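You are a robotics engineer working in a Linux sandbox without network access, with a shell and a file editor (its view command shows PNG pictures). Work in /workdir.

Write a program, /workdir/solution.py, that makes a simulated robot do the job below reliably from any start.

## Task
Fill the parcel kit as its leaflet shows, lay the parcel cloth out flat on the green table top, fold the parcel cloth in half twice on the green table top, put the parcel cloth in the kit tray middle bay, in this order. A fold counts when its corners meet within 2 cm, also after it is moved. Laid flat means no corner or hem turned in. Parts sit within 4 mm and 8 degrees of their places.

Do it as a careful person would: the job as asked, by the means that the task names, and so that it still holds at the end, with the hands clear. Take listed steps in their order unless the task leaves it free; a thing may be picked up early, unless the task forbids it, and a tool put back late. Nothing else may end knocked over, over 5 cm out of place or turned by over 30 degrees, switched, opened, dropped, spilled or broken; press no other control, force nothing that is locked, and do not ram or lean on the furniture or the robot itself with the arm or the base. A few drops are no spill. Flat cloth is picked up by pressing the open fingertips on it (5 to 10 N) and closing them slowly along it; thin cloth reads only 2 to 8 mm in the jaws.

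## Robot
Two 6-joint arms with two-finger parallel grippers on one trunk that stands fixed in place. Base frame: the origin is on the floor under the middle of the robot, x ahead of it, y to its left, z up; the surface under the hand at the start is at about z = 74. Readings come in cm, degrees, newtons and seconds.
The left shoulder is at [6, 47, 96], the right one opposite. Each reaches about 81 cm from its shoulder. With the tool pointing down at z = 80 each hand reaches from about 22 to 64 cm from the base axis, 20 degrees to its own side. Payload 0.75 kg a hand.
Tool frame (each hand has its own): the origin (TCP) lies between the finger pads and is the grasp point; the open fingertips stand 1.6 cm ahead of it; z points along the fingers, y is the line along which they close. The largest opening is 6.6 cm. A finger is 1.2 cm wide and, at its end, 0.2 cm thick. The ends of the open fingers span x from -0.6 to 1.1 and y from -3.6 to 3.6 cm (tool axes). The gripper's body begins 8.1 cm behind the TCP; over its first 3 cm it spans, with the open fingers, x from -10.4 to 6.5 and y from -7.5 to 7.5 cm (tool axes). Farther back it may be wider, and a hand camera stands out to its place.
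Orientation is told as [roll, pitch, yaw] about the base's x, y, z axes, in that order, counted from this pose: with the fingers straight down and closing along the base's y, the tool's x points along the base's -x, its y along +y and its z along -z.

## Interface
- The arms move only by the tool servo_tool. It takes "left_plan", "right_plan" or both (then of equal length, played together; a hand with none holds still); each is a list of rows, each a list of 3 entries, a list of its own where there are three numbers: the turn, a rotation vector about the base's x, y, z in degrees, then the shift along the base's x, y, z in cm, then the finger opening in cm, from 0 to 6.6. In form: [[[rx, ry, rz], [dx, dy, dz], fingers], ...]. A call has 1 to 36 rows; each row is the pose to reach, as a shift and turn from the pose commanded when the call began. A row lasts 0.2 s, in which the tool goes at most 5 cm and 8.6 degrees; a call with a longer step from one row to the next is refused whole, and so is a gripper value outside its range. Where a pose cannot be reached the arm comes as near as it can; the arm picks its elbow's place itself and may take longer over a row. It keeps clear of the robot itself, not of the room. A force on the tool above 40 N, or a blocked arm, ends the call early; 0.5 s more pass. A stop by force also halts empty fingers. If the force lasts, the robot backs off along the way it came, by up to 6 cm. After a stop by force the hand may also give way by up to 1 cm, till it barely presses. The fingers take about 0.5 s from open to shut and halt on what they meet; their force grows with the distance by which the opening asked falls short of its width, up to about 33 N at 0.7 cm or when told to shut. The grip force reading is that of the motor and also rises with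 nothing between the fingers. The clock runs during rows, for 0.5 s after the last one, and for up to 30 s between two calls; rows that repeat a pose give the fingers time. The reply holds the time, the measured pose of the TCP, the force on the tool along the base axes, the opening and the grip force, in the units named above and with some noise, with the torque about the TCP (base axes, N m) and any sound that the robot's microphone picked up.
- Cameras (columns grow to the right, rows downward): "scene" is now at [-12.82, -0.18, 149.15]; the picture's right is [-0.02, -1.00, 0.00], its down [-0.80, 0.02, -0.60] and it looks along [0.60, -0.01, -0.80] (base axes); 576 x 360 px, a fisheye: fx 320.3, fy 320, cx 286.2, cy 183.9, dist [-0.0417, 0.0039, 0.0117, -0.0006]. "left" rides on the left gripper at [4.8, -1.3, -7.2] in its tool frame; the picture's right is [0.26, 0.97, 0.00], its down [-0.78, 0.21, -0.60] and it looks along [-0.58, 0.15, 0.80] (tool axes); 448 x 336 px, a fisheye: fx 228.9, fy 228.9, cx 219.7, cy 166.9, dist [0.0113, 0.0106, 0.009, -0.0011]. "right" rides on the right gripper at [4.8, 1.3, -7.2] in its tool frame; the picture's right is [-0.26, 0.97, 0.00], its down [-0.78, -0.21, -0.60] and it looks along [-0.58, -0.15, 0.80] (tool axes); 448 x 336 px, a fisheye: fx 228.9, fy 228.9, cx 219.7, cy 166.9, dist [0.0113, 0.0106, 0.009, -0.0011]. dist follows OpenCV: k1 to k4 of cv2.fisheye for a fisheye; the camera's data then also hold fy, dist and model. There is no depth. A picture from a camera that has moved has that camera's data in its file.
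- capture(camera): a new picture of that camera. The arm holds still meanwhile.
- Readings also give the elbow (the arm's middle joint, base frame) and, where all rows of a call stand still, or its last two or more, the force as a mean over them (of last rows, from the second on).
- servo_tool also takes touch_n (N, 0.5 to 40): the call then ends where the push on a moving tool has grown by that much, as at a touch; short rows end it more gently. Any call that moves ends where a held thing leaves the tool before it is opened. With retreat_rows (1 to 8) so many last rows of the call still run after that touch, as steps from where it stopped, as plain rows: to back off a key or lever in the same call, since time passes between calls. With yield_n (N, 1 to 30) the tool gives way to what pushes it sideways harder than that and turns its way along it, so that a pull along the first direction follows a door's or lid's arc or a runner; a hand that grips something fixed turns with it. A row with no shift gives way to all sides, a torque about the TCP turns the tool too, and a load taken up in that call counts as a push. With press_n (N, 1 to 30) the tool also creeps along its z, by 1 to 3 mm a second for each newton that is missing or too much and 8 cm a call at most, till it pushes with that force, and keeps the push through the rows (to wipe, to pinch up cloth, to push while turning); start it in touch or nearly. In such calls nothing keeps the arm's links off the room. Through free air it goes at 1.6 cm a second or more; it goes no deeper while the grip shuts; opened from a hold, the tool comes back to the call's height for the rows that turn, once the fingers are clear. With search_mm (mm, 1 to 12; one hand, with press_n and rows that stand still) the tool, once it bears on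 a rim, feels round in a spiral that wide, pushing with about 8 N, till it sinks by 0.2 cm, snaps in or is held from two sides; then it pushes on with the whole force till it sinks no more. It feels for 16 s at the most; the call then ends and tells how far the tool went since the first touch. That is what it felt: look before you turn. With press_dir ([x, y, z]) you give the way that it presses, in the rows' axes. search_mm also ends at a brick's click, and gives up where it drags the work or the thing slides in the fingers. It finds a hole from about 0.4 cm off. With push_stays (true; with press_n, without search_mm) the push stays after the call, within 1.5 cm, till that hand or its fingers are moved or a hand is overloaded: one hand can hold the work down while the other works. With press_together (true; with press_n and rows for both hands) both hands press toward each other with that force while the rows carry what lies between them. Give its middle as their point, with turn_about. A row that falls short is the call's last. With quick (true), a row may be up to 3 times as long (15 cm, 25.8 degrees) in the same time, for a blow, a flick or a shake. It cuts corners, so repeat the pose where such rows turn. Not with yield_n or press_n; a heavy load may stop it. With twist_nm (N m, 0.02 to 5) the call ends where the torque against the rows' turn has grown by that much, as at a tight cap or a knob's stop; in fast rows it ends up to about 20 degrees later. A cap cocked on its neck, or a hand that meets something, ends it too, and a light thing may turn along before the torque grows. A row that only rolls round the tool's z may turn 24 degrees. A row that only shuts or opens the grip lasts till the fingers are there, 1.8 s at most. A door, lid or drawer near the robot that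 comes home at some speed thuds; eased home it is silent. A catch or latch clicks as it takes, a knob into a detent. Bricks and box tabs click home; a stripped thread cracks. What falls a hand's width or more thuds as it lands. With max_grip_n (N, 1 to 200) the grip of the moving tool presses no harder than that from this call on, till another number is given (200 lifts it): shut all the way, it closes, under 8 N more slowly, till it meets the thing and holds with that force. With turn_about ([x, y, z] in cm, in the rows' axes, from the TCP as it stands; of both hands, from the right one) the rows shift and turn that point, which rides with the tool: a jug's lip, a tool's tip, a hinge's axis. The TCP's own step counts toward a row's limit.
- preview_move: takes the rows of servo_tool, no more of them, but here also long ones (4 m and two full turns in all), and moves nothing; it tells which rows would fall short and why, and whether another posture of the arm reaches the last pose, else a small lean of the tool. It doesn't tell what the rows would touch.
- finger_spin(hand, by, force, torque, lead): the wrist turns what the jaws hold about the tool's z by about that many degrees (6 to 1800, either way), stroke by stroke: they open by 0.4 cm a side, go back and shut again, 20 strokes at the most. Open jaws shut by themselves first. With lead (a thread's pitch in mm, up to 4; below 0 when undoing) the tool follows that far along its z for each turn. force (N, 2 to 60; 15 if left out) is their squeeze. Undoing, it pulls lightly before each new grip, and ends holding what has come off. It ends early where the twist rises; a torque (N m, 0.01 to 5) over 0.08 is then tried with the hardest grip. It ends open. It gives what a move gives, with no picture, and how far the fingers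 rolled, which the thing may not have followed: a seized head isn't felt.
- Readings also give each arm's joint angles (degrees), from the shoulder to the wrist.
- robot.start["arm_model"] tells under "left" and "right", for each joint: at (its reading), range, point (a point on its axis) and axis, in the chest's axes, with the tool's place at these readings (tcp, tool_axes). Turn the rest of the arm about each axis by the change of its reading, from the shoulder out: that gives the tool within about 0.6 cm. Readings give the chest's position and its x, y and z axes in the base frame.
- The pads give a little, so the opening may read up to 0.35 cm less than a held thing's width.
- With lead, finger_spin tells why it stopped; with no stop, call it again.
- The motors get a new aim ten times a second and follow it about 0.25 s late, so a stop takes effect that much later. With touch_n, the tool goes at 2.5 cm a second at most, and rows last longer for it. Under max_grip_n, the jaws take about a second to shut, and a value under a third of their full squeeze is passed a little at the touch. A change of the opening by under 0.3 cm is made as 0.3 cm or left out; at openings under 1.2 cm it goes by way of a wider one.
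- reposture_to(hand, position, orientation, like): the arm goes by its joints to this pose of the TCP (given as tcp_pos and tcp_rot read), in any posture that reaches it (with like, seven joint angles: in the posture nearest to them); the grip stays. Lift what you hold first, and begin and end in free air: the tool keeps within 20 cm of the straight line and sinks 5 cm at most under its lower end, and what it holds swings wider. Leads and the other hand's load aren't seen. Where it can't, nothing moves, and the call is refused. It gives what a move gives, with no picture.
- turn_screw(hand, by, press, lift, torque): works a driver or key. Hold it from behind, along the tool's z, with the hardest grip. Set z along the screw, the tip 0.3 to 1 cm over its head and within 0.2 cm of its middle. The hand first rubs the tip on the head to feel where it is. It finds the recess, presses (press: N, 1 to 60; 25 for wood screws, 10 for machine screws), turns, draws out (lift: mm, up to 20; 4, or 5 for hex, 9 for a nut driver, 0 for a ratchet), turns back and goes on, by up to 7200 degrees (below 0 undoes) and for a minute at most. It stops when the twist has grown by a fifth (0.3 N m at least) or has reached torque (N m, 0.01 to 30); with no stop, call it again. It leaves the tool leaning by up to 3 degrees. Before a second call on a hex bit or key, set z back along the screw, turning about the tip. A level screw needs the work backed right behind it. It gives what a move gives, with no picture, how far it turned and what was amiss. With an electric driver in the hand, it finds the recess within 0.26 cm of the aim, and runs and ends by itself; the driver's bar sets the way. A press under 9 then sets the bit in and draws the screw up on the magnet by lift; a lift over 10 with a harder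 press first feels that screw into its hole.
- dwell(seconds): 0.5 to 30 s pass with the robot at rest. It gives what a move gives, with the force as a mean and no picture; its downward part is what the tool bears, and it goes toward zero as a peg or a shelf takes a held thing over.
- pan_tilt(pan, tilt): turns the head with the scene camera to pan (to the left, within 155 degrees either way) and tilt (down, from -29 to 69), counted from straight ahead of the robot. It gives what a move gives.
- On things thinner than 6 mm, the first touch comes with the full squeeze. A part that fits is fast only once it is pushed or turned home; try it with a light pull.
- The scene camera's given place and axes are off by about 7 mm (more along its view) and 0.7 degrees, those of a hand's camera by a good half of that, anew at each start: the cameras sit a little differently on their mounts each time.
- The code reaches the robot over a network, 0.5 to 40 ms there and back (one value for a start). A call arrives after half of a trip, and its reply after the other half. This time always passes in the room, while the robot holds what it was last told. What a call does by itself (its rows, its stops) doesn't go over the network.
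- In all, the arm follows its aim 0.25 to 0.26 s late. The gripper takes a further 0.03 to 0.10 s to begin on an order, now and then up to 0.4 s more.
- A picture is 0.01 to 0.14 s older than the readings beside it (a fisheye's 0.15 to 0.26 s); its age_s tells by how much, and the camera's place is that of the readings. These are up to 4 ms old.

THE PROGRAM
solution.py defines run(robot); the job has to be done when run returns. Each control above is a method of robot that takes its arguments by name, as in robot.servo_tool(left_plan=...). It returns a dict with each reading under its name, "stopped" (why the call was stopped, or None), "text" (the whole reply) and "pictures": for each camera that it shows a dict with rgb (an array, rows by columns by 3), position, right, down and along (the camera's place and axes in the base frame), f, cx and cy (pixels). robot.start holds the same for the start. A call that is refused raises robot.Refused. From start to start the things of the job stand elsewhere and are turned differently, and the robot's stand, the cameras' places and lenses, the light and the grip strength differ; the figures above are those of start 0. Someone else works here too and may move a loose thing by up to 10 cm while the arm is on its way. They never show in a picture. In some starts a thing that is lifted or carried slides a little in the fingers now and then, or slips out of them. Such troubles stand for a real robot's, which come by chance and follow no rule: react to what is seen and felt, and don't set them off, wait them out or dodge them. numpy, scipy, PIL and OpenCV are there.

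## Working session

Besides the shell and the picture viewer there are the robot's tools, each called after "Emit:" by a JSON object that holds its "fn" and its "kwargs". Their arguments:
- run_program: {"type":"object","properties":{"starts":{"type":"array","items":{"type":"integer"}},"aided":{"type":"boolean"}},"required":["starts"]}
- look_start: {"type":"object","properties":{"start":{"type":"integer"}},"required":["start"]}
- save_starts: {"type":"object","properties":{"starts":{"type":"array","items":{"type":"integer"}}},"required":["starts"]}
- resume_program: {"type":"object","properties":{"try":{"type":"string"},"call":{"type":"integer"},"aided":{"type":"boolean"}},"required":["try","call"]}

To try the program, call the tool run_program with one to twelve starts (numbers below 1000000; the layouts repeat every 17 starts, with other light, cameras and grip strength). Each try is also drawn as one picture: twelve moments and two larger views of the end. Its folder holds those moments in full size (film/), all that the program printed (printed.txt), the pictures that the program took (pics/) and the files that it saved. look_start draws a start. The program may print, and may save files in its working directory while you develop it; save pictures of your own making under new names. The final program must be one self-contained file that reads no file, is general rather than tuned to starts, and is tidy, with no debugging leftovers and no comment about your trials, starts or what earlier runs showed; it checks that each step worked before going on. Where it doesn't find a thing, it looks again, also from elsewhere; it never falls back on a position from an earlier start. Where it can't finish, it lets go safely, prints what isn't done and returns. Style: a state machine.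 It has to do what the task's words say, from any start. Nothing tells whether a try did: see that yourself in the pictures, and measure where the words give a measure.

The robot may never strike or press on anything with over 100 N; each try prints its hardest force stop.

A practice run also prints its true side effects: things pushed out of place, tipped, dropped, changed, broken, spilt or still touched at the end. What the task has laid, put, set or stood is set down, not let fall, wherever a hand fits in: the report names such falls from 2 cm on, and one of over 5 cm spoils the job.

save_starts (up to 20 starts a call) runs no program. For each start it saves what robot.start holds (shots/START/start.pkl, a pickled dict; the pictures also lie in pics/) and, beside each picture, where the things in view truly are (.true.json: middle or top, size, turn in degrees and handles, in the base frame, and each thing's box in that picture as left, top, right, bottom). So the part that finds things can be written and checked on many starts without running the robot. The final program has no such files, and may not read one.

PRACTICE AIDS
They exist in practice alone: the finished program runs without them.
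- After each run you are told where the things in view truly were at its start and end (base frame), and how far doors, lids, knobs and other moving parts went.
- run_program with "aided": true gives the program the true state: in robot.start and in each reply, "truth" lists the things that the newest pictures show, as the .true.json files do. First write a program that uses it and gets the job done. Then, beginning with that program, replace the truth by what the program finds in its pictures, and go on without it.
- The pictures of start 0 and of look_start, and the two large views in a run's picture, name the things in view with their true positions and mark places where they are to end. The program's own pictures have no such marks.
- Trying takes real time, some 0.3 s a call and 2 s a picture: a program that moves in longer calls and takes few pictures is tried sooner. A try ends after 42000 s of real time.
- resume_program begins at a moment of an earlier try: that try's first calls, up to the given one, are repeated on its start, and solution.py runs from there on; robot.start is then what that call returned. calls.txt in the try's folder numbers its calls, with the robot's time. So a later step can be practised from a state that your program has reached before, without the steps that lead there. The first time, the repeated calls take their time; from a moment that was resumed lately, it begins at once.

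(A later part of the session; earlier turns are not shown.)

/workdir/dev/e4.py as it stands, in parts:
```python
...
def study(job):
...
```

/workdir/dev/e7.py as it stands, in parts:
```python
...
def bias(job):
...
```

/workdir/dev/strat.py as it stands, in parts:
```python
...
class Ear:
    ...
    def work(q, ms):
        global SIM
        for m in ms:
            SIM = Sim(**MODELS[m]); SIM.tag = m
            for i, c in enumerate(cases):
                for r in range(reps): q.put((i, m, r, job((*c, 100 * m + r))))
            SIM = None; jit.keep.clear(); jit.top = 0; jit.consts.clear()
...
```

```bash
cd /workdir && cat src/e_outline.py && cat dev/e7.py && cat dev/e2.py | head -90
```

```text
# ---------------------------------------------------------------- seeing the cloth

LONG, SHORT = 41.5, 29.1


class Corner:
    """A tip of the cloth's outline, the heading into the cloth there, and how like a free corner it is."""

    def __init__(self, point, inward, score):
        self.point, self.inward, self.score = on_table(point), inward, score


class Outline:
    """What some views show of the cloth on the table, or of its part about a spot."""

    STEP = 0.2

    def __init__(self, views, front, spot=None):
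        low, high = ((0, -48), (front + 58, 40)) if spot is None else (spot[:2] - 10, spot[:2] + 10)
        chart = self.chart = Chart((max(low[0], front + 0.3), low[1]), high, self.STEP)
        total, weights = 0, 1e-6
        for view in views:
            values, seen = chart.draw(view, view.covered(), TABLE + 0.15)
            weight = seen * (view.lens[0] / norm(on_table(chart.xy) - view.eye)) ** 2 * (4 - 3 * values)
            total, weights = total + weight * values, weights + weight
        self.values, self.seen = np.float32(total / weights), np.uint8(weights > 1e-3)
        self.mask = largest(cv2.morphologyEx(np.uint8(self.values > 0.5), cv2.MORPH_OPEN, np.ones((3, 3))), 3)
        self.area = self.mask.sum() * self.STEP ** 2
        if self.area < (25 if spot is None else 5):
            raise Retry("the cloth is not in view")
        cells = cv2.findContours(np.uint8(self.mask), cv2.RETR_EXTERNAL, cv2.CHAIN_APPROX_NONE)[0][0][:, 0, ::-1]
        rim = chart.place(np.vstack([cells, cells[:1]]))
        arcs = np.r_[0, np.cumsum(norm(np.diff(rim, axis=0)))]
        rim = np.stack([np.interp(np.arange(0, arcs[-1], self.STEP), arcs, column) for column in rim.T], -1)
        self.rim = sum(np.roll(rim, k, 0) for k in (-1, 0, 1)) / 3
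        self.sure = self.at(cv2.erode(self.seen, np.ones((5, 5)), borderValue=0), self.rim) > 0
        self.middle = on_table(chart.xy[self.mask].mean(0))

    def at(self, image, points):
        return sample(image, self.chart.cell(points)[..., ::-1])

    def corners(self):
        """The tips of the outline, the likeliest corners first."""
        rim, count = self.rim, len(self.rim)
        sides, bows, straights, gaps = [], [], [], []
        for sense in (1, -1):
            arcs = rim[(np.arange(count)[:, None] + sense * np.arange(4, 50)) % count]
            side = unit(arcs[:, 12:17].mean(1) - arcs[:, :3].mean(1))
            across = side[:, ::-1] * (1, -1)
            offsets = np.abs(((arcs - arcs[:, :3].mean(1)[:, None]) * across[:, None]).sum(-1))
            sides.append(side)
            bows.append(offsets[:, :18].max(1))
            straights.append(np.cumprod(offsets < 0.3 + 0.015 * np.arange(46), 1).mean(1))
            gaps.append(((rim - arcs[:, :3].mean(1)) * across).sum(-1))
        angles = np.degrees(np.arccos(np.clip((sides[0] * sides[1]).sum(-1), -1, 1)))
        inward = unit(sides[0] + sides[1])
        scores = (np.exp(-0.5 * ((angles - 88) / 16) ** 2) / (1 + (np.hypot(*bows) / 0.45) ** 2)
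                  / (1 + (np.hypot(*gaps) / 0.35) ** 2) * (0.3 + 0.7 * np.sqrt(straights[0] * straights[1])))
        scores = np.maximum(scores * (0.12 + 0.88 * self.sure), 0.04 * (1 - angles / 160))
        scores *= self.at(np.uint8(self.mask), rim + 1.5 * inward) > 0
        corners = []
        while scores.max() > 0.005:
            k = scores.argmax()
            corners.append(Corner(rim[k] - 0.15 * inward[k], heading(inward[k]), scores[k]))
            scores[norm(rim - rim[k]) < 3] = 0
        return corners

    def border(self, a, b, shares, reach):
        """How far the border lies to the right of the line from a to b, at these shares of it; nan where unseen."""
        steps = np.linspace(-reach, reach, 81)
        points = (a + shares[:, None] * (b - a))[:, None] + steps[:, None] * np.cross(unit(b - a), Z)
        values = self.at(self.values, points)
        inside = np.minimum.accumulate(np.maximum.accumulate(values[:, ::-1], 1)[:, ::-1], 1)
        known = (self.at(self.seen, points) > 0).all(1) & (inside[:, 0] > 0.9) & (inside[:, -1] < 0.1)
        return np.where(known, reach * (2 * inside.mean(1) - 1), np.nan)

    def tip(self, corner, one, other, span, reach):
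        """Where the two edges meet that leave about this corner in these directions; None if they are not seen."""
        shares = np.linspace(0.1, 1, 28)
        for reach in (reach, 0.7):
            moves = []
            for along, inward in ((one, other), (other, one)):
                ends = (corner, corner + span * along)
                line = (*ends, shares) if np.cross(along, inward)[2] > 0 else (*ends[::-1], 1 - shares)
                moves.append(straight(shares, self.border(*line, reach))[0] * inward)
            corner = corner - sum(moves)
            if np.isnan(corner).any():
                return None
        return corner

    def hem(self, a, b):
        """The share of the straight way from a to b that runs along the rim."""
        return (norm(np.linspace(a, b, 25)[:, None, :2] - self.rim).min(1) < 1.2).mean()

    def quad(self):
        """The corners, anticlockwise, at which the outline's four straight sides meet."""
        corners = on_table(cv2.boxPoints(cv2.minAreaRect(np.float32(self.rim))))
        corners = corners[np.argsort(heading(corners - corners.mean(0)))]
        shares = np.linspace(0.12, 0.88, 30)
        for reach in (2.0, 0.8):
            lines = []
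            for a, b in zip(corners, np.roll(corners, -1, 0)):
                ends = straight(shares, self.border(a, b, shares, reach))
                a, b = np.array([a, b]) + np.nan_to_num(ends)[:, None] * np.cross(unit(b - a), Z)
                lines.append(np.cross([*a[:2], 1], [*b[:2], 1]))
            meets = np.cross(np.roll(lines, 1, 0), lines)
            corners = on_table(meets[:, :2] / meets[:, 2:])
        return corners

    def fault(self, size, over, under, flat):
        """What keeps the outline from being a rectangle of this size, within these margins; None if nothing."""
        quad = self.quad()
        sides = norm(np.roll(quad, -1, 0) - quad)
        misses = sides - np.tile(sorted(size, reverse=bool(sides[0] > sides[1])), 2)
        polygon = np.float32(quad[:, :2])
        depths = np.array([cv2.pointPolygonTest(polygon, point, True) for point in self.rim[self.sure].tolist()])
        clear = norm(self.rim[self.sure][:, None] - polygon).min(1) > 4
        sharp = [corner.point for corner in self.corners() if corner.score > 0.06]
        tips = [min((norm(point - corner) for point in sharp), default=np.inf) for corner in quad]
        log('shape', sides, 'area', self.area / np.prod(size), cv2.contourArea(polygon) / np.prod(size), 'depths', depths.min(), depths[clear].max(), 'tips', tips, 'sure', self.sure.mean())  # DBG
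        if misses.max() > over or misses.min() < -under:
            return f"it measures {sides[::2].mean():.1f} by {sides[1::2].mean():.1f} cm"
        if max(-depths.min(), depths[clear].max()) > (1.6 if flat else 2.5):
            return "a side is not straight"
        if flat and max(tips) > 1.8:
            return "a corner is turned in"
        if flat and cv2.contourArea(polygon) < 0.945 * np.prod(size):
            return "it is wrinkled"
        return None


def straight(shares, values):
    """The values at shares 0 and 1 of a straight line through the known values, outliers left aside."""
    known = np.isfinite(values)
    if known.sum() < 4:
        return np.full(2, np.nan)
    factors, values = np.stack([1 - shares, shares], -1)[known], values[known]
    ends = np.full(2, np.median(values))
    for scale in (0.6, 0.3, 0.2, 0.2):
        weights = 1 / (1 + ((values - factors @ ends) / scale) ** 2)
        ends = np.linalg.solve(factors.T * weights @ factors + 0.02 * np.array([[1, -1], [-1, 1]]), factors.T @ (weights * values))
    return ends

# dev driver: whole job, with variants, error capture and a real-time cap
import os, time, traceback
def bias(job):
    A, B = [], []
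    for t in job.finder.parts:
        c = [np.array(u['centre']) for u in dbg.STATE.get('truth') or [] if u['name'] == t.shape.name]
        if t.T is not None and c:
            c = min(c, key=lambda p: norm(p - t.middle))
            if norm(c - t.middle) < 2.5: A.append(c[:2]); B.append(t.middle[:2])
    if len(A) > 3:
        A, B = np.array(A), np.array(B); a, b = A - A.mean(0), B - B.mean(0)
        ang = np.degrees(np.arctan2((a[:, 0] * b[:, 1] - a[:, 1] * b[:, 0]).sum(), (a * b).sum()))
        R = turn(2, ang); dbg.BIAS[0] = pose(np.r_[B.mean(0), 0] - R @ np.r_[A.mean(0), 0], R); log('BIAS', len(A), ang, B.mean(0) - A.mean(0))
def run(robot):
    if (again := dbg.resumed(robot, globals())): job, state = again
    else: job, state = Job(robot), 'wake'
    s = int(os.getcwd().split('start')[-1]); t0 = time.time()
    dbg.V.update({'shots': 1, 'keep': 1, 'go on': 1, 'true behind': 1})
    k = s - 51
    dbg.V.update(stow=((40, 15, 70), (15, 40, 70), (70, 40, 15))[k % 3], **{'plain stow': k % 4 == 1, 'corner opening': (4.2, 4.7)[k % 2]})
    dbg.V.update(angles=(((45, 25, 0), (45, 25, 0), (25, 45, 0), (0, 25, 45))[k % 4], ((0, 20), (20, 0))[k // 6]))
    dbg.V.update(openings=((4.4, 5.5), (4.0, 5.0), (4.8, 5.8))[k % 3], skim=(0.38, 0.38, 0.28, 0.5)[k // 3], heel=(0.026, 0.0, 0.045, 0.026)[(k + k // 4) % 4])
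    if k in (2, 5, 8, 11): dbg.V.update(single=(6, 5, 7, 6)[k // 3]); Cloth.BACKS = (X, Y)
    log('VARIANT', dbg.V)
    def wrap_state(name, f):
        def g(job):
            if time.time() - t0 > 60 * 125 and name not in ('finish', 'stow', 'check'):
                log('TIME UP'); dbg.status('end'); return 'done'
            try:
                n = f(job); log('did', name, 'min', (time.time() - t0) / 60)
                if name == 'survey': bias(job)
                return n
            except Retry: raise
            except Exception as e:
                log('EXCEPTION', traceback.format_exc()); raise Retry('EXCEPTION ' + repr(e)[:80])
        return g
    Job.STATES = {k: wrap_state(k, f) for k, f in Job.STATES.items()}
    Job.PATIENCE = {'kit': 20, 'cloth': 16}
    job.run(state)
    if job.kit.slot and job.calibrated and time.time() - t0 < 60 * 90:
        log('KIT SKIPPED'); print('kit skipped')
        for slot in job.kit.slots: slot.thing = slot.thing or True
        job.run('inspect')
    log('REAL MIN', (time.time() - t0) / 60, 'cpu', time.process_time())
# cloth physics experiment (aided): quick clearing, then lay, fold, fold, stow by the true corners
import os,glob,json,pickle
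SEED=int(os.getcwd().split('start')[-1].split('_')[0]) if 'start' in os.getcwd() else 0
ORDER=[0,1,2,3,5,6,8,13,15,4,10,16]
IDX=ORDER.index(SEED) if SEED in ORDER else 0
V=dict(rel=IDX%2,f1=IDX%5,f2=IDX%3,st=IDX//2%2)
def tc(): return next((t for t in dbg.STATE['truth'] if t['name']=='parcel cloth'),None)
def corners(job): return apply(job.bias,np.array(tc()['own_corners']))
def shot(job,name,*arms):
    rig=job.rig
    for a in arms or (None,):
        v=rig.picture(a); snap(name+'_'+(a.name if a else 'scene'),v.rgb)
        keep('view%04d_%s'%(dbg.STATE['n'],name),dict(rgb=v.rgb,lens=v.lens,frame=v.frame,hidden=v.hidden,reference=v.reference,arm=a and a.name,truth=dbg.STATE['truth'],tcps=[b.tcp for b in rig.arms],bias=job.bias,tray=job.finder.tray.T,leaflet=job.finder.leaflet.T))
    if tc():
        C=corners(job); d=lambda i,j:norm(C[i]-C[j])
        log('SHOT',name,C.round(1).tolist(),'open',tc()['lies_open'],'top',tc()['top_z'],'d01 %.1f d32 %.1f d03 %.1f d12 %.1f'%(d(0,1),d(3,2),d(0,3),d(1,2)),'w',rig.left.width,rig.right.width,'tips',*[apply(a.tcp,PAD).round(1) for a in arms])
def look(job,name,mid=None):
    rig=job.rig; L,R=rig.arms
    mid=corners(job).mean(0) if mid is None else mid
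    for a in rig.arms: a.grip=OPEN
    g={a:rig.viewpoint(a,on_table(mid[:2]+(0,s*5)),33,range(-s*90-30,-s*90+31,15),(-25,-35,-15,-45)) for a,s in ((L,1),(R,-1))}
    g={a:T for a,T in g.items() if T is not None}
    if len(g)==2 and apart(L.balls(g[L],OPEN),R.balls(g[R],OPEN))<3: g.pop(L)
    rig.go_all(g); shot(job,name,*g); shot(job,name)
def clear(job):
    rig,f,kit=job.rig,job.finder,job.kit; L,R=rig.arms
    th=json.load(open(f'/workdir/shots/{SEED%17}/pics/000_scene.true.json'))['things']
    A,B=[],[]
    for t in f.parts:
        c=[x['centre'] for x in th if t.T is not None and x['name']==t.shape.name and norm(np.array(x['centre'])-t.middle)<2.2]
        if c: A.append(c[0][:2]);B.append(t.middle[:2])
    A,B=np.array(A),np.array(B); a,b=A-A.mean(0),B-B.mean(0)
    Rz=turn(2,np.degrees(np.arctan2((a[:,0]*b[:,1]-a[:,1]*b[:,0]).sum(),(a*b).sum())))
    job.bias=pose(np.r_[B.mean(0)-Rz[:2,:2]@A.mean(0),0],Rz); log('bias',job.bias,len(A),np.abs(apply(job.bias,on_table(A))[:,:2]-B).max())
    job.yc=yc=8
    todo=[t for t in [f.black,f.pink]+f.parts if t.T is not None and t.middle[0]<61 and abs(t.middle[1]-yc)<(42 if isinstance(t.shape,Block) else 32)]
    dump={L:pose((25,84,92),tool(60)),R:pose((25,-92,92),tool(-60))}
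    for _ in range(14):
        if not todo: break
        jobs={}
        for arm in (L,R):
            for t in sorted(todo,key=lambda t:norm(t.middle-arm.shoulder)):
                w=kit.picks(arm,t) if all(t is not o for o,_ in jobs.values()) else None
                if w and all(apart(arm.balls(w[0][1],OPEN),o.balls(T,OPEN))>6 for o,(_,T) in jobs.items()): jobs[arm]=(t,w[0][1]); break
        if not jobs: break
        try:
            for a,(t,T) in jobs.items(): a.grip=wide(t.shape); todo.remove(t)
            rig.go_all({a:backed(T,6) for a,(t,T) in jobs.items()})
            rig.glide({a:[T] for a,(t,T) in jobs.items()},2.5); rig.fingers({a:0 for a in jobs})
            log('clear',[(t.shape.name,a.width) for a,(t,T) in jobs.items()])
            for a,(t,T) in jobs.items(): t.T=None
            rig.glide({a:[shifted(T,17*Z)] for a,(t,T) in jobs.items()},4)
            rig.go_all({a:dump[a] for a in jobs}); rig.fingers({a:OPEN for a in jobs})
        except Retry as e:
            log('RETRY',e); rig.fingers({a:OPEN for a in rig.arms}); [rig.rise(a) for a in rig.arms]
    rig.park(L,R); shot(job,'heap'); f.find_heap()
    for t in dbg.STATE['truth']:
        if 'leaflet' in t['name']:
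            T=job.bias@pose(on_table(t['centre']),turn(2,t['yaw']+90))@pose((-9.65,0,0)); log('leaflet',f.leaflet.T,'true',T); f.leaflet.T=T
    f.front=f.tray.T[0,3]-17
    return 'spread'
def do(job,grabs,name):
    h=job.hands
    for k in range(6):
        cost,plan=h.plan(grabs)
        if plan or name!='f1': break
        g=grabs[job.rig.left]; g.point=g.point-.5*X; g.stops=g.stops+.5*X*np.linspace(-1,1,6)[:,None]; log('inward')
    log('plan',name,cost,plan and [list(p.values()) for p in (plan[0],plan[-1])])
    if not plan: raise Retry('no plan for '+name)
    h.hover(grabs,plan[0]); shot(job,name+'-above',*grabs)
    for k in range(2):
        try: h.pinch(plan[0]); break
        except Retry as e:
            log('RETRY',e); shot(job,name+'-missed',*grabs)
            if k: raise
            h.rig.fingers({a:g.opening+.7 for a,g in grabs.items()})
    shot(job,name+'-pinched',*grabs)
    return plan
def spread(job):
    rig,f=job.rig,job.finder; L,R=rig.arms; h=job.hands=Hands(rig,f.cloth); yc=job.yc
    look(job,'heap'); C=corners(job); mid=apply(job.bias,tc()['centre'])
    i,j=(0,3) if C[[0,3],0].sum()<C[[1,2],0].sum() else (1,2)
    if C[i,1]<C[j,1]: i,j=j,i
    near=max(f.front+.6,18.8)+1.6; board=apply(f.leaflet.T,[[0,-21,0],[0,0,0]])[:,0].min()
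    room=board-near-28.4; near+=np.clip((room-2.5)/2,0,2.5); drag=np.clip(board-near-28.4,1.5,5); log('room',room,near,drag)
    grabs={}
    for a,k,s in ((L,i,1),(R,j,-1)):
        d=unit((mid-C[k])*(1,1,0)); spin=wrap(-45*s-heading(d)); P=C[k]+2.3*d
        stops=[on_table(P+(0,3*s,0),9),np.array([39,yc+11*s,106.5]),*trailing(on_table((near,yc+18.3*s),.7),X,28.4,drag)]
        grabs[a]=Grab(P,heading(d)+90,4.0,stops,spin*np.r_[.3,np.ones(8)],30)
```

```bash
cd /workdir && cat src/a_base.py src/z_job.py
```

```text
"""Fills the parcel kit, then lays out, folds and stows the parcel cloth.

The job is a state machine (see Job.STATES). Lengths are cm, angles degrees,
poses 4 x 4 matrices in the base frame.
"""
import copy
import itertools
import re
import sys; sys.path.insert(0, '/workdir/dev'); import dbg; from dbg import log, snap, keep  # DBG

import cv2
import numpy as np
from scipy.optimize import least_squares

TABLE = 74.0
X, Y, Z = np.eye(3)
DOWN = np.diag([-1.0, 1.0, -1.0])
OPEN = 6.6
TIP = 1.6
PAD = np.array([0.25, 0.0, TIP])
VERBOSE = False  # DBG


class Retry(Exception):
    """A step did not work; its state may be entered again."""


# ---------------------------------------------------------------- geometry

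def rot(vector):
    return cv2.Rodrigues(np.radians(np.asarray(vector, float)))[0]


def rotvec(R):
    axis = np.array([R[2, 1] - R[1, 2], R[0, 2] - R[2, 0], R[1, 0] - R[0, 1]]) / 2
    sine, cosine = np.linalg.norm(axis), (np.trace(R) - 1) / 2
    if sine < 1e-6 and cosine < 0:
        return np.degrees(cv2.Rodrigues(np.ascontiguousarray(R))[0].ravel())
    return axis / max(sine, 1e-12) * np.degrees(np.arctan2(sine, cosine))


def turn(axis, angle):
    """Rotation matrices about base axis 0, 1 or 2, for an angle or an array of angles."""
    a = np.radians(angle)
    i, j = (axis + 1) % 3, (axis + 2) % 3
    R = np.zeros(np.shape(a) + (3, 3))
    R[..., axis, axis] = 1
    R[..., i, i] = R[..., j, j] = np.cos(a)
    R[..., j, i] = np.sin(a)
    R[..., i, j] = -np.sin(a)
    return R


def pose(p=(0, 0, 0), R=np.eye(3)):
    p = np.asarray(p, float)
    T = np.zeros(np.broadcast_shapes(p.shape[:-1], R.shape[:-2]) + (4, 4))
    T[..., :3, :3], T[..., :3, 3], T[..., 3, 3] = R, p, 1
    return T


def inv(T):
    return np.linalg.inv(T)


def pos(T):
    return T[..., :3, 3]


def apply(T, points):
    return np.asarray(points) @ np.swapaxes(T[..., :3, :3], -1, -2) + (
        pos(T) if T.ndim == 2 else pos(T)[..., None, :])


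def shifted(T, by):
    return pose(pos(T) + by, T[..., :3, :3])


def norm(v):
    return np.linalg.norm(v, axis=-1)


def unit(v):
    return v / (norm(v)[..., None] + 1e-12)


def heading(v):
    return np.degrees(np.arctan2(v[..., 1], v[..., 0]))


def wrap(angle, period=360):
    return (angle + period / 2) % period - period / 2


def on_table(xy, height=0.0):
    xy = np.asarray(xy, float)[..., :2]
    return np.concatenate([xy, np.broadcast_to(TABLE + height, xy.shape[:-1])[..., None]], -1)


def tool(yaw, pitch=0.0, roll=0.0):
    """Tool orientation; a positive pitch raises the hand camera's side."""
    return turn(2, yaw) @ turn(1, pitch) @ turn(0, roll) @ DOWN


def swing(a, b):
    """The shortest rotation that takes direction a to direction b."""
    axis = np.cross(a, b)
    return rot(unit(axis) * np.degrees(np.arctan2(norm(axis), a @ b)))


def mesh(*axes):
    return np.stack(np.meshgrid(*axes, indexing="ij"), -1).reshape(-1, len(axes))


def around(centre, radius, step):
    span = np.arange(-round(radius / step), round(radius / step) + 1) * step
    offsets = mesh(span, span)
    return np.asarray(centre)[:2] + offsets[norm(offsets) <= radius + 1e-6]


# ---------------------------------------------------------------- one arm

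def finger_points(opening, depths):
    """Corners and mid-sides of both wedge-shaped fingers at these tool z."""
    points = []
    for z in depths:
        back = TIP - z
        low, high = max(-0.6 - 0.33 * back, -3.0), min(1.1 + 0.35 * back, 3.5)
        thick = min(0.2 + 0.42 * back, 3.8)
        points.append(mesh(np.linspace(low, high, 3 + int(back / 2)), opening / 2 + np.array([0, thick]), [z]))
    one = np.vstack(points)
    return one, one * [1, -1, 1]


def lowest_tip(poses, opening=0.0):
    return apply(poses, mesh((-0.6, 1.1), (-opening / 2, opening / 2), [TIP]))[..., 2].min(-1)


def backed(poses, distance):
    return poses @ pose(-distance * Z)


class Arm:
    """Kinematics, shape, calibration and servo state of one arm."""

    BODY = np.array([[x, y, -9.2, 2.4] for x in (-1.3, 1.3) for y in (-5.6, -2.8, 0, 2.8, 5.6)]
                    + [[-8.6, 0, -11.3, 3.0], [-5.0, 0, -12.0, 1.8], [5.2, 0, -7.9, 2.0]]
                    + [[0, 0, z, 4.0] for z in (-13.5, -17.0, -20.5)])

    def __init__(self, name, start):
        model = start["arm_model"][name]
        points, at = np.array(model["point"]), np.array(model["at"])
        self.name = name
        self.sign = np.sign(model["axis"][0][2])
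        self.shoulder = points[1] + start["chest position"]
        upper = points[3] - points[1]
        self.lengths = norm(np.array([upper, points[5] - points[3], model["tcp"] - points[5]]))
        outward = upper @ turn(2, self.sign * at[0])[:, 0]
        self.crank = np.degrees(np.arctan2(outward, upper[2])) - at[1]
        self.low, self.high = np.array(model["range"])[[0, 1, 3, 4, 5, 6]].T + [[3], [-3]]
        self.low[[0, 2, 3, 4]], self.high[[0, 2, 3]] = (-100, 21, -110, 13), (110, 160, 110)
        self.offsets = np.zeros(6)
        self.read(start)
        mount = inv(self.fk(self.q)) @ camera_pose(start["pictures"][name])
        self.mount = pose((4.83, 1.28 * np.sign(mount[1, 3]), -7.25), mount[:3, :3])
        self.command = pose(np.array(start[name + "_tcp_pos"]) + 0.9 * Z, DOWN)
        self.grip = OPEN
        self.load = self.held = self.taken = self.sight = None
        self.verified = False
        self.leads = np.zeros(6)
        # Per joint: friction's dead band, sag per N m of weight, and what else it trails by just here.
        self.trail = np.array([[0.23, 0.43, 0.43, 0.14, 0.11, 0.38], [0, 0.14, 0.15, 0.9, 0.9, 0], [0] * 6])
        self.doubt = np.diag(np.r_[[0.3] * 6, 0.25 * self.trail[0], [0, 0.04, 0.04, 0.4, 0.4, 0.4], [0.1] * 6] ** 2)
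        self.park = pose([24, 58 * np.sign(self.shoulder[1]), 106], tool(20 * np.sign(self.shoulder[1])))

    def read(self, reply):
        roll, pitch, yaw = reply[self.name + "_tcp_rot"]
        self.q = self.ik(pose(reply[self.name + "_tcp_pos"], tool(yaw, pitch, roll)))[0]
        self.width = reply[self.name + "_gripper_width"]
        self.force = np.array(reply[self.name + "_contact_force"])

    @property
    def joints(self):
        return self.q + self.offsets

    @property
    def tcp(self):
        return self.fk(self.joints)

    def chain(self, q):
        """Elbow, wrist and tool pose."""
        yaw = turn(2, self.sign * q[..., 0])
        elbow = self.shoulder + self.lengths[0] * (yaw @ turn(1, q[..., 1] + self.crank))[..., 2]
        forearm = yaw @ turn(1, q[..., 1] + q[..., 2])
        wrist = elbow + self.lengths[1] * forearm[..., 2]
        R = forearm @ turn(2, self.sign * q[..., 3]) @ turn(1, q[..., 4]) @ turn(2, self.sign * q[..., 5])
        return elbow, wrist, pose(wrist + self.lengths[2] * R[..., 2], R)

    def fk(self, q):
        return self.chain(q)[2]

    def ik(self, T):
        """Joint angles, and how many degrees they keep from their limits (below 0: out of reach)."""
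        upper, fore, hand = self.lengths
        wrist = pos(T) - hand * T[..., :3, 2] - self.shoulder
        cosine = (norm(wrist) ** 2 - upper ** 2 - fore ** 2) / (2 * upper * fore)
        bend = np.arccos(np.clip(cosine, -1, 1))
        lean = (np.arctan2(norm(wrist[..., :2]), wrist[..., 2])
                - np.arctan2(fore * np.sin(bend), upper + fore * np.cos(bend)))
        yaw, lean, bend = heading(wrist), np.degrees(lean), np.degrees(bend)
        M = np.swapaxes(turn(2, yaw) @ turn(1, lean + bend), -1, -2) @ T[..., :3, :3]
        q = np.stack([self.sign * yaw, lean - self.crank, bend + self.crank,
                      self.sign * heading(M[..., :, 2]),
                      np.degrees(np.arccos(np.clip(M[..., 2, 2], -1, 1))),
                      self.sign * np.degrees(np.arctan2(M[..., 2, 1], -M[..., 2, 0]))], -1)
        return q, np.minimum(q - self.offsets - self.low, self.high + self.offsets - q).min(-1)

    def balls(self, T, opening):
        """Centres and radii of balls that cover the arm with its tool at T."""
        fingers = np.vstack(finger_points(opening, (TIP, 0.7, -0.3, -1.5, -3.0, -4.5, -6.0)))
        elbow, wrist, _ = self.chain(self.ik(T)[0])
        share = np.linspace(0, 1, 7)[:, None]
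        links = [a[..., None, :] * (1 - share) + b[..., None, :] * share
                 for a, b in ((wrist, elbow), (elbow, (elbow + self.shoulder) / 2))]
        centres = np.concatenate([apply(T, np.vstack([fingers, self.BODY[:, :3]]))] + links, -2)
        return centres, np.r_[np.zeros(len(fingers)), self.BODY[:, 3], [4.0] * 14]

    def hand(self, T):
        """The balls that cover the open hand alone."""
        centres, radii = self.balls(T, OPEN)
        return centres[:-14], radii[:-14]

    def line(self, A, B, step=3.0):
        """Joint angles along the straight way from A to B, with gentle ends."""
        spin = rotvec(B[:3, :3] @ A[:3, :3].T)
        shares = eased(max(norm(pos(B) - pos(A)) / step, norm(spin) / min(6.5, 4 * step)))
        return self.ik(np.array([pose(pos(A) + s * (pos(B) - pos(A)), rot(s * spin) @ A[:3, :3]) for s in shares]))[0]

    def sweep(self, a, b):
        """Joint angles along the straight way from joint angles a to b."""
        T = self.fk(np.linspace(a, b, 13))
        spins = [norm(rotvec(R)) for R in T[1:, :3, :3] @ T[:-1, :3, :3].swapaxes(1, 2)]
        rows = 12 * max(norm(np.diff(pos(T), axis=0)).max() / 3.8, max(spins) / 6.5)
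        return a + eased(rows)[:, None] * (b - a)

    def weight(self, q):
        """The torque of the arm's weight on each joint."""
        elbow, wrist, T = self.chain(q)
        yaw = turn(2, self.sign * q[..., 0])
        forearm = yaw @ turn(1, q[..., 1] + q[..., 2])
        masses = (((self.shoulder + elbow) / 2, 0.8), ((elbow + wrist) / 2, 0.73), (wrist, 0.12),
                  (apply(T, [[-0.5, 0, -11]])[..., 0, :], 0.75))
        joints = ((yaw[..., 1], self.shoulder, 0), (yaw[..., 1], elbow, 1), (self.sign * forearm[..., 2], wrist, 3),
                  ((forearm @ turn(2, self.sign * q[..., 3]))[..., 1], wrist, 3), (self.sign * T[..., :3, 2], wrist, 3))
        torques = [sum(-0.0981 * mass * np.cross(axis, centre - point)[..., 2] for centre, mass in masses[first:])
                   for axis, point, first in joints]
        return np.stack([0 * torques[0]] + torques, -1)

    def pressing(self, q, force):
        """The joint angles to aim at so that the tool, held up at q, presses straight down."""
        levers = np.degrees(self.fk(q + 0.01 * np.eye(6))[:, 2, 3] - self.fk(q)[2, 3])
        return q - force * levers * self.trail[1]

    def commands(self, path):
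        """The poses to command for a path, leading each joint by what it trails."""
        moves = np.diff(np.vstack([self.joints, path]), axis=0)
        leads = np.sign(moves) * (np.abs(moves) > 0.012)
        for k in range(1, len(path)):
            if not moves[k].any():
                leads[k] = leads[k - 1]
        if np.abs(moves).sum(0).max() < 1:
            leads *= np.where(leads * self.leads < 0, 0.65, 1)
        self.leads = leads[-1]
        share = np.exp(-np.abs(moves).sum(0).max() / 40)
        kept = np.r_[np.ones(18), [share] * 6]
        self.trail[2] *= share
        self.doubt = self.doubt * np.outer(kept, kept) + (1 - share ** 2) * np.diag(
            np.r_[np.zeros(6), 0.15 * self.trail[0], np.zeros(6), [0.11] * 6] ** 2)
        band, sag, rest = self.trail
        return self.fk(path - self.offsets + leads * band - sag * self.weight(path) - rest)

    def learn(self, moved):
        """Updates the supposed command and the trailing from where a free move came to rest."""
        q = self.ik(self.command)[0]
        slopes = [(self.ik(nudged(self.command, 0.01 * e))[0] - q) / 0.01 for e in np.eye(6)]
        factors = np.array([-np.sign(self.leads), self.weight(self.joints), np.ones(6)])
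        H = np.hstack([np.array(slopes).T] + [np.diag(f) for f in factors])
        noise = np.diag(np.where((self.leads * moved > 0.03) & (np.abs(self.leads) == 1), 0.05, 1.5 * self.trail[0]) ** 2)
        miss = self.q - q - (factors * self.trail).sum(0)
        spread = H @ self.doubt @ H.T + noise
        log('learn', self.name, miss, 'band', self.trail[0], 'sag', self.trail[1], 'F', self.force) if VERBOSE else 0  # DBG
        if miss @ inv(spread) @ miss > 60:
            log('learn: outlier', self.name, miss)  # DBG
            self.command = self.fk(q + miss)
            self.distrust()
            return
        gain = self.doubt @ H.T @ inv(spread)
        self.command = nudged(self.command, gain[:6] @ miss)
        self.trail += (gain[6:] @ miss).reshape(3, 6)
        self.trail[0] = np.clip(self.trail[0], 0.02, 1.0)
        self.doubt += np.diag([1e-5] * 6 + [1e-4] * 6 + [0] * 6 + [3e-4] * 6) - gain @ H @ self.doubt

    def resync(self):
        """After a stop the command is only known to be near the reading."""
        self.command = self.fk(self.q - self.trail[1] * self.weight(self.joints))
        self.distrust()

    def distrust(self):
        self.doubt[:6], self.doubt[:, :6] = 0, 0
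        self.doubt[:6, :6] = np.diag([1.5] * 3 + [0.8] * 3) ** 2


def nudged(T, by):
    return pose(pos(T) + by[3:], T[:3, :3] @ rot(by[:3]))


def eased(rows):
    """Shares of a way that takes so many rows at full speed, slower at both ends."""
    steps = np.r_[0.45, np.ones(int(np.ceil(max(rows - 1.2, 0)))), 0.55, 0.2]
    return np.cumsum(steps) / steps.sum()


def camera_pose(picture):
    u, _, v = np.linalg.svd(np.array([picture["right"], picture["down"], picture["along"]], float).T)
    return pose(picture["position"], u @ v)


# ---------------------------------------------------------------- the job

class Job:
    """The state machine. Each state gives the name of the next one."""

    PATIENCE = {"kit": 20, "cloth": 46}

    def __init__(self, robot):
        self.rig = Rig(robot)
        self.finder = Finder(self.rig)
        self.kit = Kit(self.rig, self.finder)
        self.cloth = Cloth(self.rig, self.finder)
        self.calibrated = False
        self.views = []

    @property
    def carrier(self):
        return next((arm for arm in self.rig.arms[::-1] if arm.load), None)

    @property
    def progress(self):
        return sum(slot.thing is not None for slot in self.kit.slots) + self.cloth.stage

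    def wake(self):
        rig = self.rig
        rig.call("pan_tilt", pan=-3, tilt=52)
        rig.must({arm: arm.line(arm.tcp, pose(pos(arm.tcp) * (0, 1, 0) + (28, 0, 106), DOWN)) for arm in rig.arms})
        rig.park(*rig.arms)
        return "calibrate"

    def calibrate(self):
        self.finder.overview()
        snap('scene', self.finder.scene)  # DBG
        self.views = self.finder.calibrate()
        self.calibrated = True
        return "survey"

    def survey(self):
        self.finder.look_around(self.views)
        for t in self.finder.parts: log(t.shape.name, t.T, dbg.truth(t) if t.T is not None else '')  # DBG
        self.views = []
        return "take"

    def take(self):
        return self.kit.take() if self.kit.slot else "inspect"

    def pass_on(self):
        self.kit.pass_block()
        return "seat"

    def set_down(self):
        self.kit.set_down(self.carrier)
        return "take"

    def seat(self):
        self.kit.seat()
        return "take"

    def inspect(self):
        return self.cloth.inspect()

    def spread(self):
        return self.cloth.spread()

    def fetch(self):
        return self.cloth.fetch()

    def fold(self):
        return self.cloth.fold()

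    def stow(self):
        return self.cloth.stow()

    def check(self):
        return self.cloth.check()

    def regain(self):
        """Lays down whatever of the cloth the hands still hold."""
        self.cloth.put_down()
        return "inspect"

    def recover(self):
        """Frees the hands, looks at everything anew, and goes back to the step that is due."""
        rig, finder, kit = self.rig, self.finder, self.kit
        for arm in rig.arms[::-1]:
            if arm.load and not holds(arm, arm.load.shape):
                if rig.other(arm).load is None:
                    arm.load.T = arm.tcp @ arm.held
                    finder.lose(arm.load)
                arm.load = None
        if rig.left.load and rig.right.load:
            kit.let_go(rig.left, OPEN, 8)
        for arm in rig.arms:
            if not arm.load and arm.grip < 1:
                rig.fingers({arm: OPEN})
            rig.rise(arm)
        if not self.calibrated:
            rig.park(*rig.arms)
            return "calibrate"
        if not self.carrier:
            kit.check_slot()
        rig.park(*rig.arms)
        tray = finder.tray.T
        finder.refresh(finder.overview())
        snap('recover', finder.scene)  # DBG
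        if not self.carrier:
            finder.look_around([finder.scene], (False, True), finder.trace)
            return "take"
        arm, thing = self.carrier, self.carrier.load
        moved = norm(pos(finder.tray.T) - pos(tray)) > 1
        crowded = kit.staging(arm, thing, arm.held, kit.free_spots(thing))[1] is None
        if thing.standing and thing.shape is kit.slot.shape and (moved or crowded):
            return "seat" if arm is rig.right else "pass on" if isinstance(thing.shape, Block) else "set down"
        return "set down"

    def give_up(self):
        """Puts down what the hands hold, and tells what is left to do."""
        left = [f"the {slot.shape.name} is not in its place" for slot in self.kit.slots if not slot.thing]
        print("Not done:", "; ".join(left + list(Cloth.DUTIES[self.cloth.stage:])))
        for arm in self.rig.arms[::-1]:
            if arm.load:
                self.kit.abandon(arm)
        if not self.kit.slot:
            self.cloth.put_down()
        return "finish"

    def finish(self):
        for arm in self.rig.arms:
            self.rig.rise(arm)
        self.rig.park(*self.rig.arms)
        return "done"

    STATES = {"wake": wake, "calibrate": calibrate, "survey": survey, "take": take, "pass on": pass_on,
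              "set down": set_down, "seat": seat, "recover": recover, "inspect": inspect, "spread": spread,
              "fetch": fetch, "fold": fold, "stow": stow, "check": check, "regain": regain,
              "give up": give_up, "finish": finish}

    def run(self, state="wake"):
        best, idle = self.progress, 0
        while state != "done":
            dbg.mark(self, state, globals())  # DBG
            try:
                state = self.STATES[state](self)
            except Retry as problem:
                print(f"{state}: {problem}")
                log('RETRY', problem)  # DBG
                state = {"give up": "finish", "finish": "done"}.get(state, "recover" if self.kit.slot else "regain")
            best, idle = max(best, self.progress), 0 if self.progress > best else idle + 1
            if idle >= self.PATIENCE["kit" if self.kit.slot else "cloth"] and state not in ("finish", "done"):
                state = "give up"


def run(robot):
    if (again := dbg.resumed(robot, globals())): return again[0].run(again[1])  # DBG
    Job(robot).run()
```

```bash
cd /workdir
cat dev/prim.py; sed -n 1,60p dev/sim.py | cut -c1-220
```

```text
from sim import *
def hd(v): return np.degrees(np.arctan2(v[1], v[0]))
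def vec(a): return np.array([np.cos(np.radians(a)), np.sin(np.radians(a)), 0])
def press(s, goals, F=8, z=.3):
    "goals: hand -> (xy point, R or None); goes down until pressing with F"
    s.move({h: (np.r_[p[:2], min(h.p[2], z + 1.2)], R) for h, (p, R) in goals.items()})
    s.move({h: (np.r_[p[:2], z - F / 12], R) for h, (p, R) in goals.items()}, 5); s.wait(.1)
def pinch(s, goals, F=8, z=.3, up=2.):
    "goals: hand -> (point, R, opening, draw)"
    for h, (p, R, w, d) in goals.items(): s.jump(h, np.r_[p[:2], 3.5], R, w)
    press(s, {h: g[:2] for h, g in goals.items()}, F, z)
    s.move({h: (h.p + g[3], None, -.7) for h, g in goals.items()}); s.wait(.15)
    s.move({h: (np.r_[h.p[:2], up],) for h in goals}, 8)
def through(s, ways, v=14, name=None):
    "ways: hand -> list of (p, R)"
    for k, st in enumerate(zip(*ways.values())):
        s.move(dict(zip(ways, st)), v)
        if name: s.snap(f'{name}{k}')
def rise(s, hs, z=7): s.move({h: (np.r_[h.p[:2], z],) for h in hs}, 18)
def away(s):
    for h, y in zip(s.hands, (60, -60)): s.jump(h, (0, y, 30))
def width(h): return round(h.w + h.dw, 2)
def caught(s, h):
    "number of separate patches of cloth in the jaws"
    if h.stuck is None or not len(h.stuck[0]): return 0
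    r = s.rest[h.stuck[0]]; D = np.linalg.norm(r[:, None] - r, axis=-1); return 2 if D.max() > 8 else 1
"""Offline cloth model (dev only). Table at z=0, cm, vertex mass 1."""
import sys, numpy as np, cv2; sys.path.insert(0, '/workdir/dev')
from jit import *
import jit
from scipy.spatial.transform import Rotation as Ro, Slerp
X, Y, Z = np.eye(3); G = 650.; DT = 2e-4; SUB = 15; NAR = 4; TICK = DT * SUB * NAR
def unit(v): return v / np.linalg.norm(v)
def rz(a): return Ro.from_rotvec(np.radians(a) * Z).as_matrix()
def rv(v): return Ro.from_rotvec(np.radians(v)).as_matrix()
def tool(closing, pitch=0, heel=0):
    "fingers down, closing along this heading; pitch leans the fingers' direction toward closing-90; heel lowers the +closing finger"
    return rz(closing - 90) @ rv(-pitch * Y) @ rv(-heel * X) @ np.diag([-1., 1, -1])
class Hand:
    def __init__(h, p): h.p = np.array(p, float); h.R = tool(90); h.w = 4.; h.dz = 0; h.dw = 0; h.F = np.zeros(3); h.grip = 0; h.roll = 0; h.stuck = None
    @property
    def tip(h): return h.p + h.dz * Z
    def verts(h):
        w = max(h.w + h.dw, 0); out = []
        for s in (1, -1):
            out += [(x, s * (w / 2 + t), 0) for x, t in ((-.7, 0), (.7, 0), (.7, .2), (-.7, .2))]
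            out += [(x, s * (w / 2 + t), -6.6) for x, t in ((-2.8, 0), (3., 0), (3., 2.4), (-2.8, 2.4))]
        return h.tip + np.array(out) @ (h.R @ rv(h.roll * X)).T
BOX = [(0, 1, 2), (0, 2, 3)] + [t for k in range(4) for t in ((k, (k + 1) % 4, 4 + (k + 1) % 4), (k, 4 + (k + 1) % 4, 4 + k))]
class Sim:
    def __init__(s, nx=19, ny=26, leg=1.3, shear=.05, mut=.45, muc=.8, muf=1.6, gap=.36, alt=False):
        s.nx, s.ny = nx, ny; n = s.n = nx * ny; s.NEWTON = 1.5e5
        s.rest = np.array([(x, y, 0) for x in np.linspace(-14.5, 14.5, nx) for y in np.linspace(-20.3, 20.3, ny)])
        I = np.arange(n).reshape(nx, ny); s.I = I; s.corners = [I[0, -1], I[-1, -1], I[-1, 0], I[0, 0]]; T = []
        for i in range(nx - 1):
            for j in range(ny - 1):
                a, b, c, d = I[i, j], I[i + 1, j], I[i + 1, j + 1], I[i, j + 1]
                T += [(a, b, d), (b, c, d)] if alt and (i + j) % 2 else [(a, b, c), (a, c, d)]
        s.nt = len(T); T += [tuple(n + 8 * f + np.array(t)) for f in range(4) for t in BOX]; s.T = T = np.array(T)
        opp = {}
        for t in T:
            for k in range(3): opp.setdefault(tuple(sorted((t[k], t[k - 1]))), []).append(t[k - 2])
        E = np.array(sorted(opp)); ne = (E[:, 0] < n).sum(); N = n + 32
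        def rec(*cols): return np.ascontiguousarray(np.repeat(np.stack(cols, 1).astype(float)[..., None], 4, -1))
        d = s.rest[E[:ne, 0]] - s.rest[E[:ne, 1]]; diag = np.abs(d[:, 0] * d[:, 1]) > .1
        ED = rec(E[:ne, 0], E[:ne, 1], np.linalg.norm(d, axis=1), np.where(diag, 3e6 * shear, 3e6))
        area = 29 * 40.6 / (nx - 1) / (ny - 1); B = leg ** 3 * G / area; H = []
        for (a, b), o in opp.items():
            if a < n and len(o) == 2:
                p = s.rest[[a, b, *o]]; cot = lambda u, v: u @ v / np.linalg.norm(np.cross(u, v))
                c01, c02, c03, c04 = cot(p[1] - p[0], p[2] - p[0]), cot(p[1] - p[0], p[3] - p[0]), cot(p[0] - p[1], p[2] - p[1]), cot(p[0] - p[1], p[3] - p[1])
                H.append([a, b, *o, *(np.array([c03 + c04, c01 + c02, -c01 - c03, -c02 - c04]) * np.sqrt(B / area))])
        HI = rec(*np.array(H).T)
        P = s.P = np.zeros((N, 9, 4)); P[:n, 4] = 0; P[n:, 4] = 1     # x, v, f, table spring, kinematic, force sum
        EE = rec(E[:, 0], E[:, 1]); TT = rec(*T.T); bE = np.zeros((len(E), 2, 4)); bT = np.zeros((len(T), 2, 4))
        CV = np.zeros((30000, 5, 4)); CE = np.zeros((60000, 5, 4)); K = np.zeros((30000, 13, 4))
        s.SP = SP = np.zeros((N * len(T) + len(E) ** 2, 2, 4)); ncv, nce, nk, now = var(), var(), var(), var(); s.counts = ncv, nce, nk; s.now = now
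        M = .8; W = (1, 1, 1, 0)
        def vt(r):
            p, a, b, c = (Row(P, r[k])[0] for k in range(4)); u, v, q = b - a, c - a, p - a
            uu, uv, vv, qu, qv = u @ u, u @ v, v @ v, q @ u, q @ v; inv = 1 / (uu * vv - uv * uv + 1e-9)
            l, m = (vv * qu - uv * qv) * inv, (uu * qv - uv * qu) * inv
            return l, m, q - u * l - v * m, vmin(vmin(l, m), 1 - l - m)
        def ee(r):
            a, b, c, d = (Row(P, r[k])[0] for k in range(4)); u, v, q = b - a, d - c, a - c
            uu, uv, vv, qu, qv = u @ u, u @ v, v @ v, q @ u, q @ v
```

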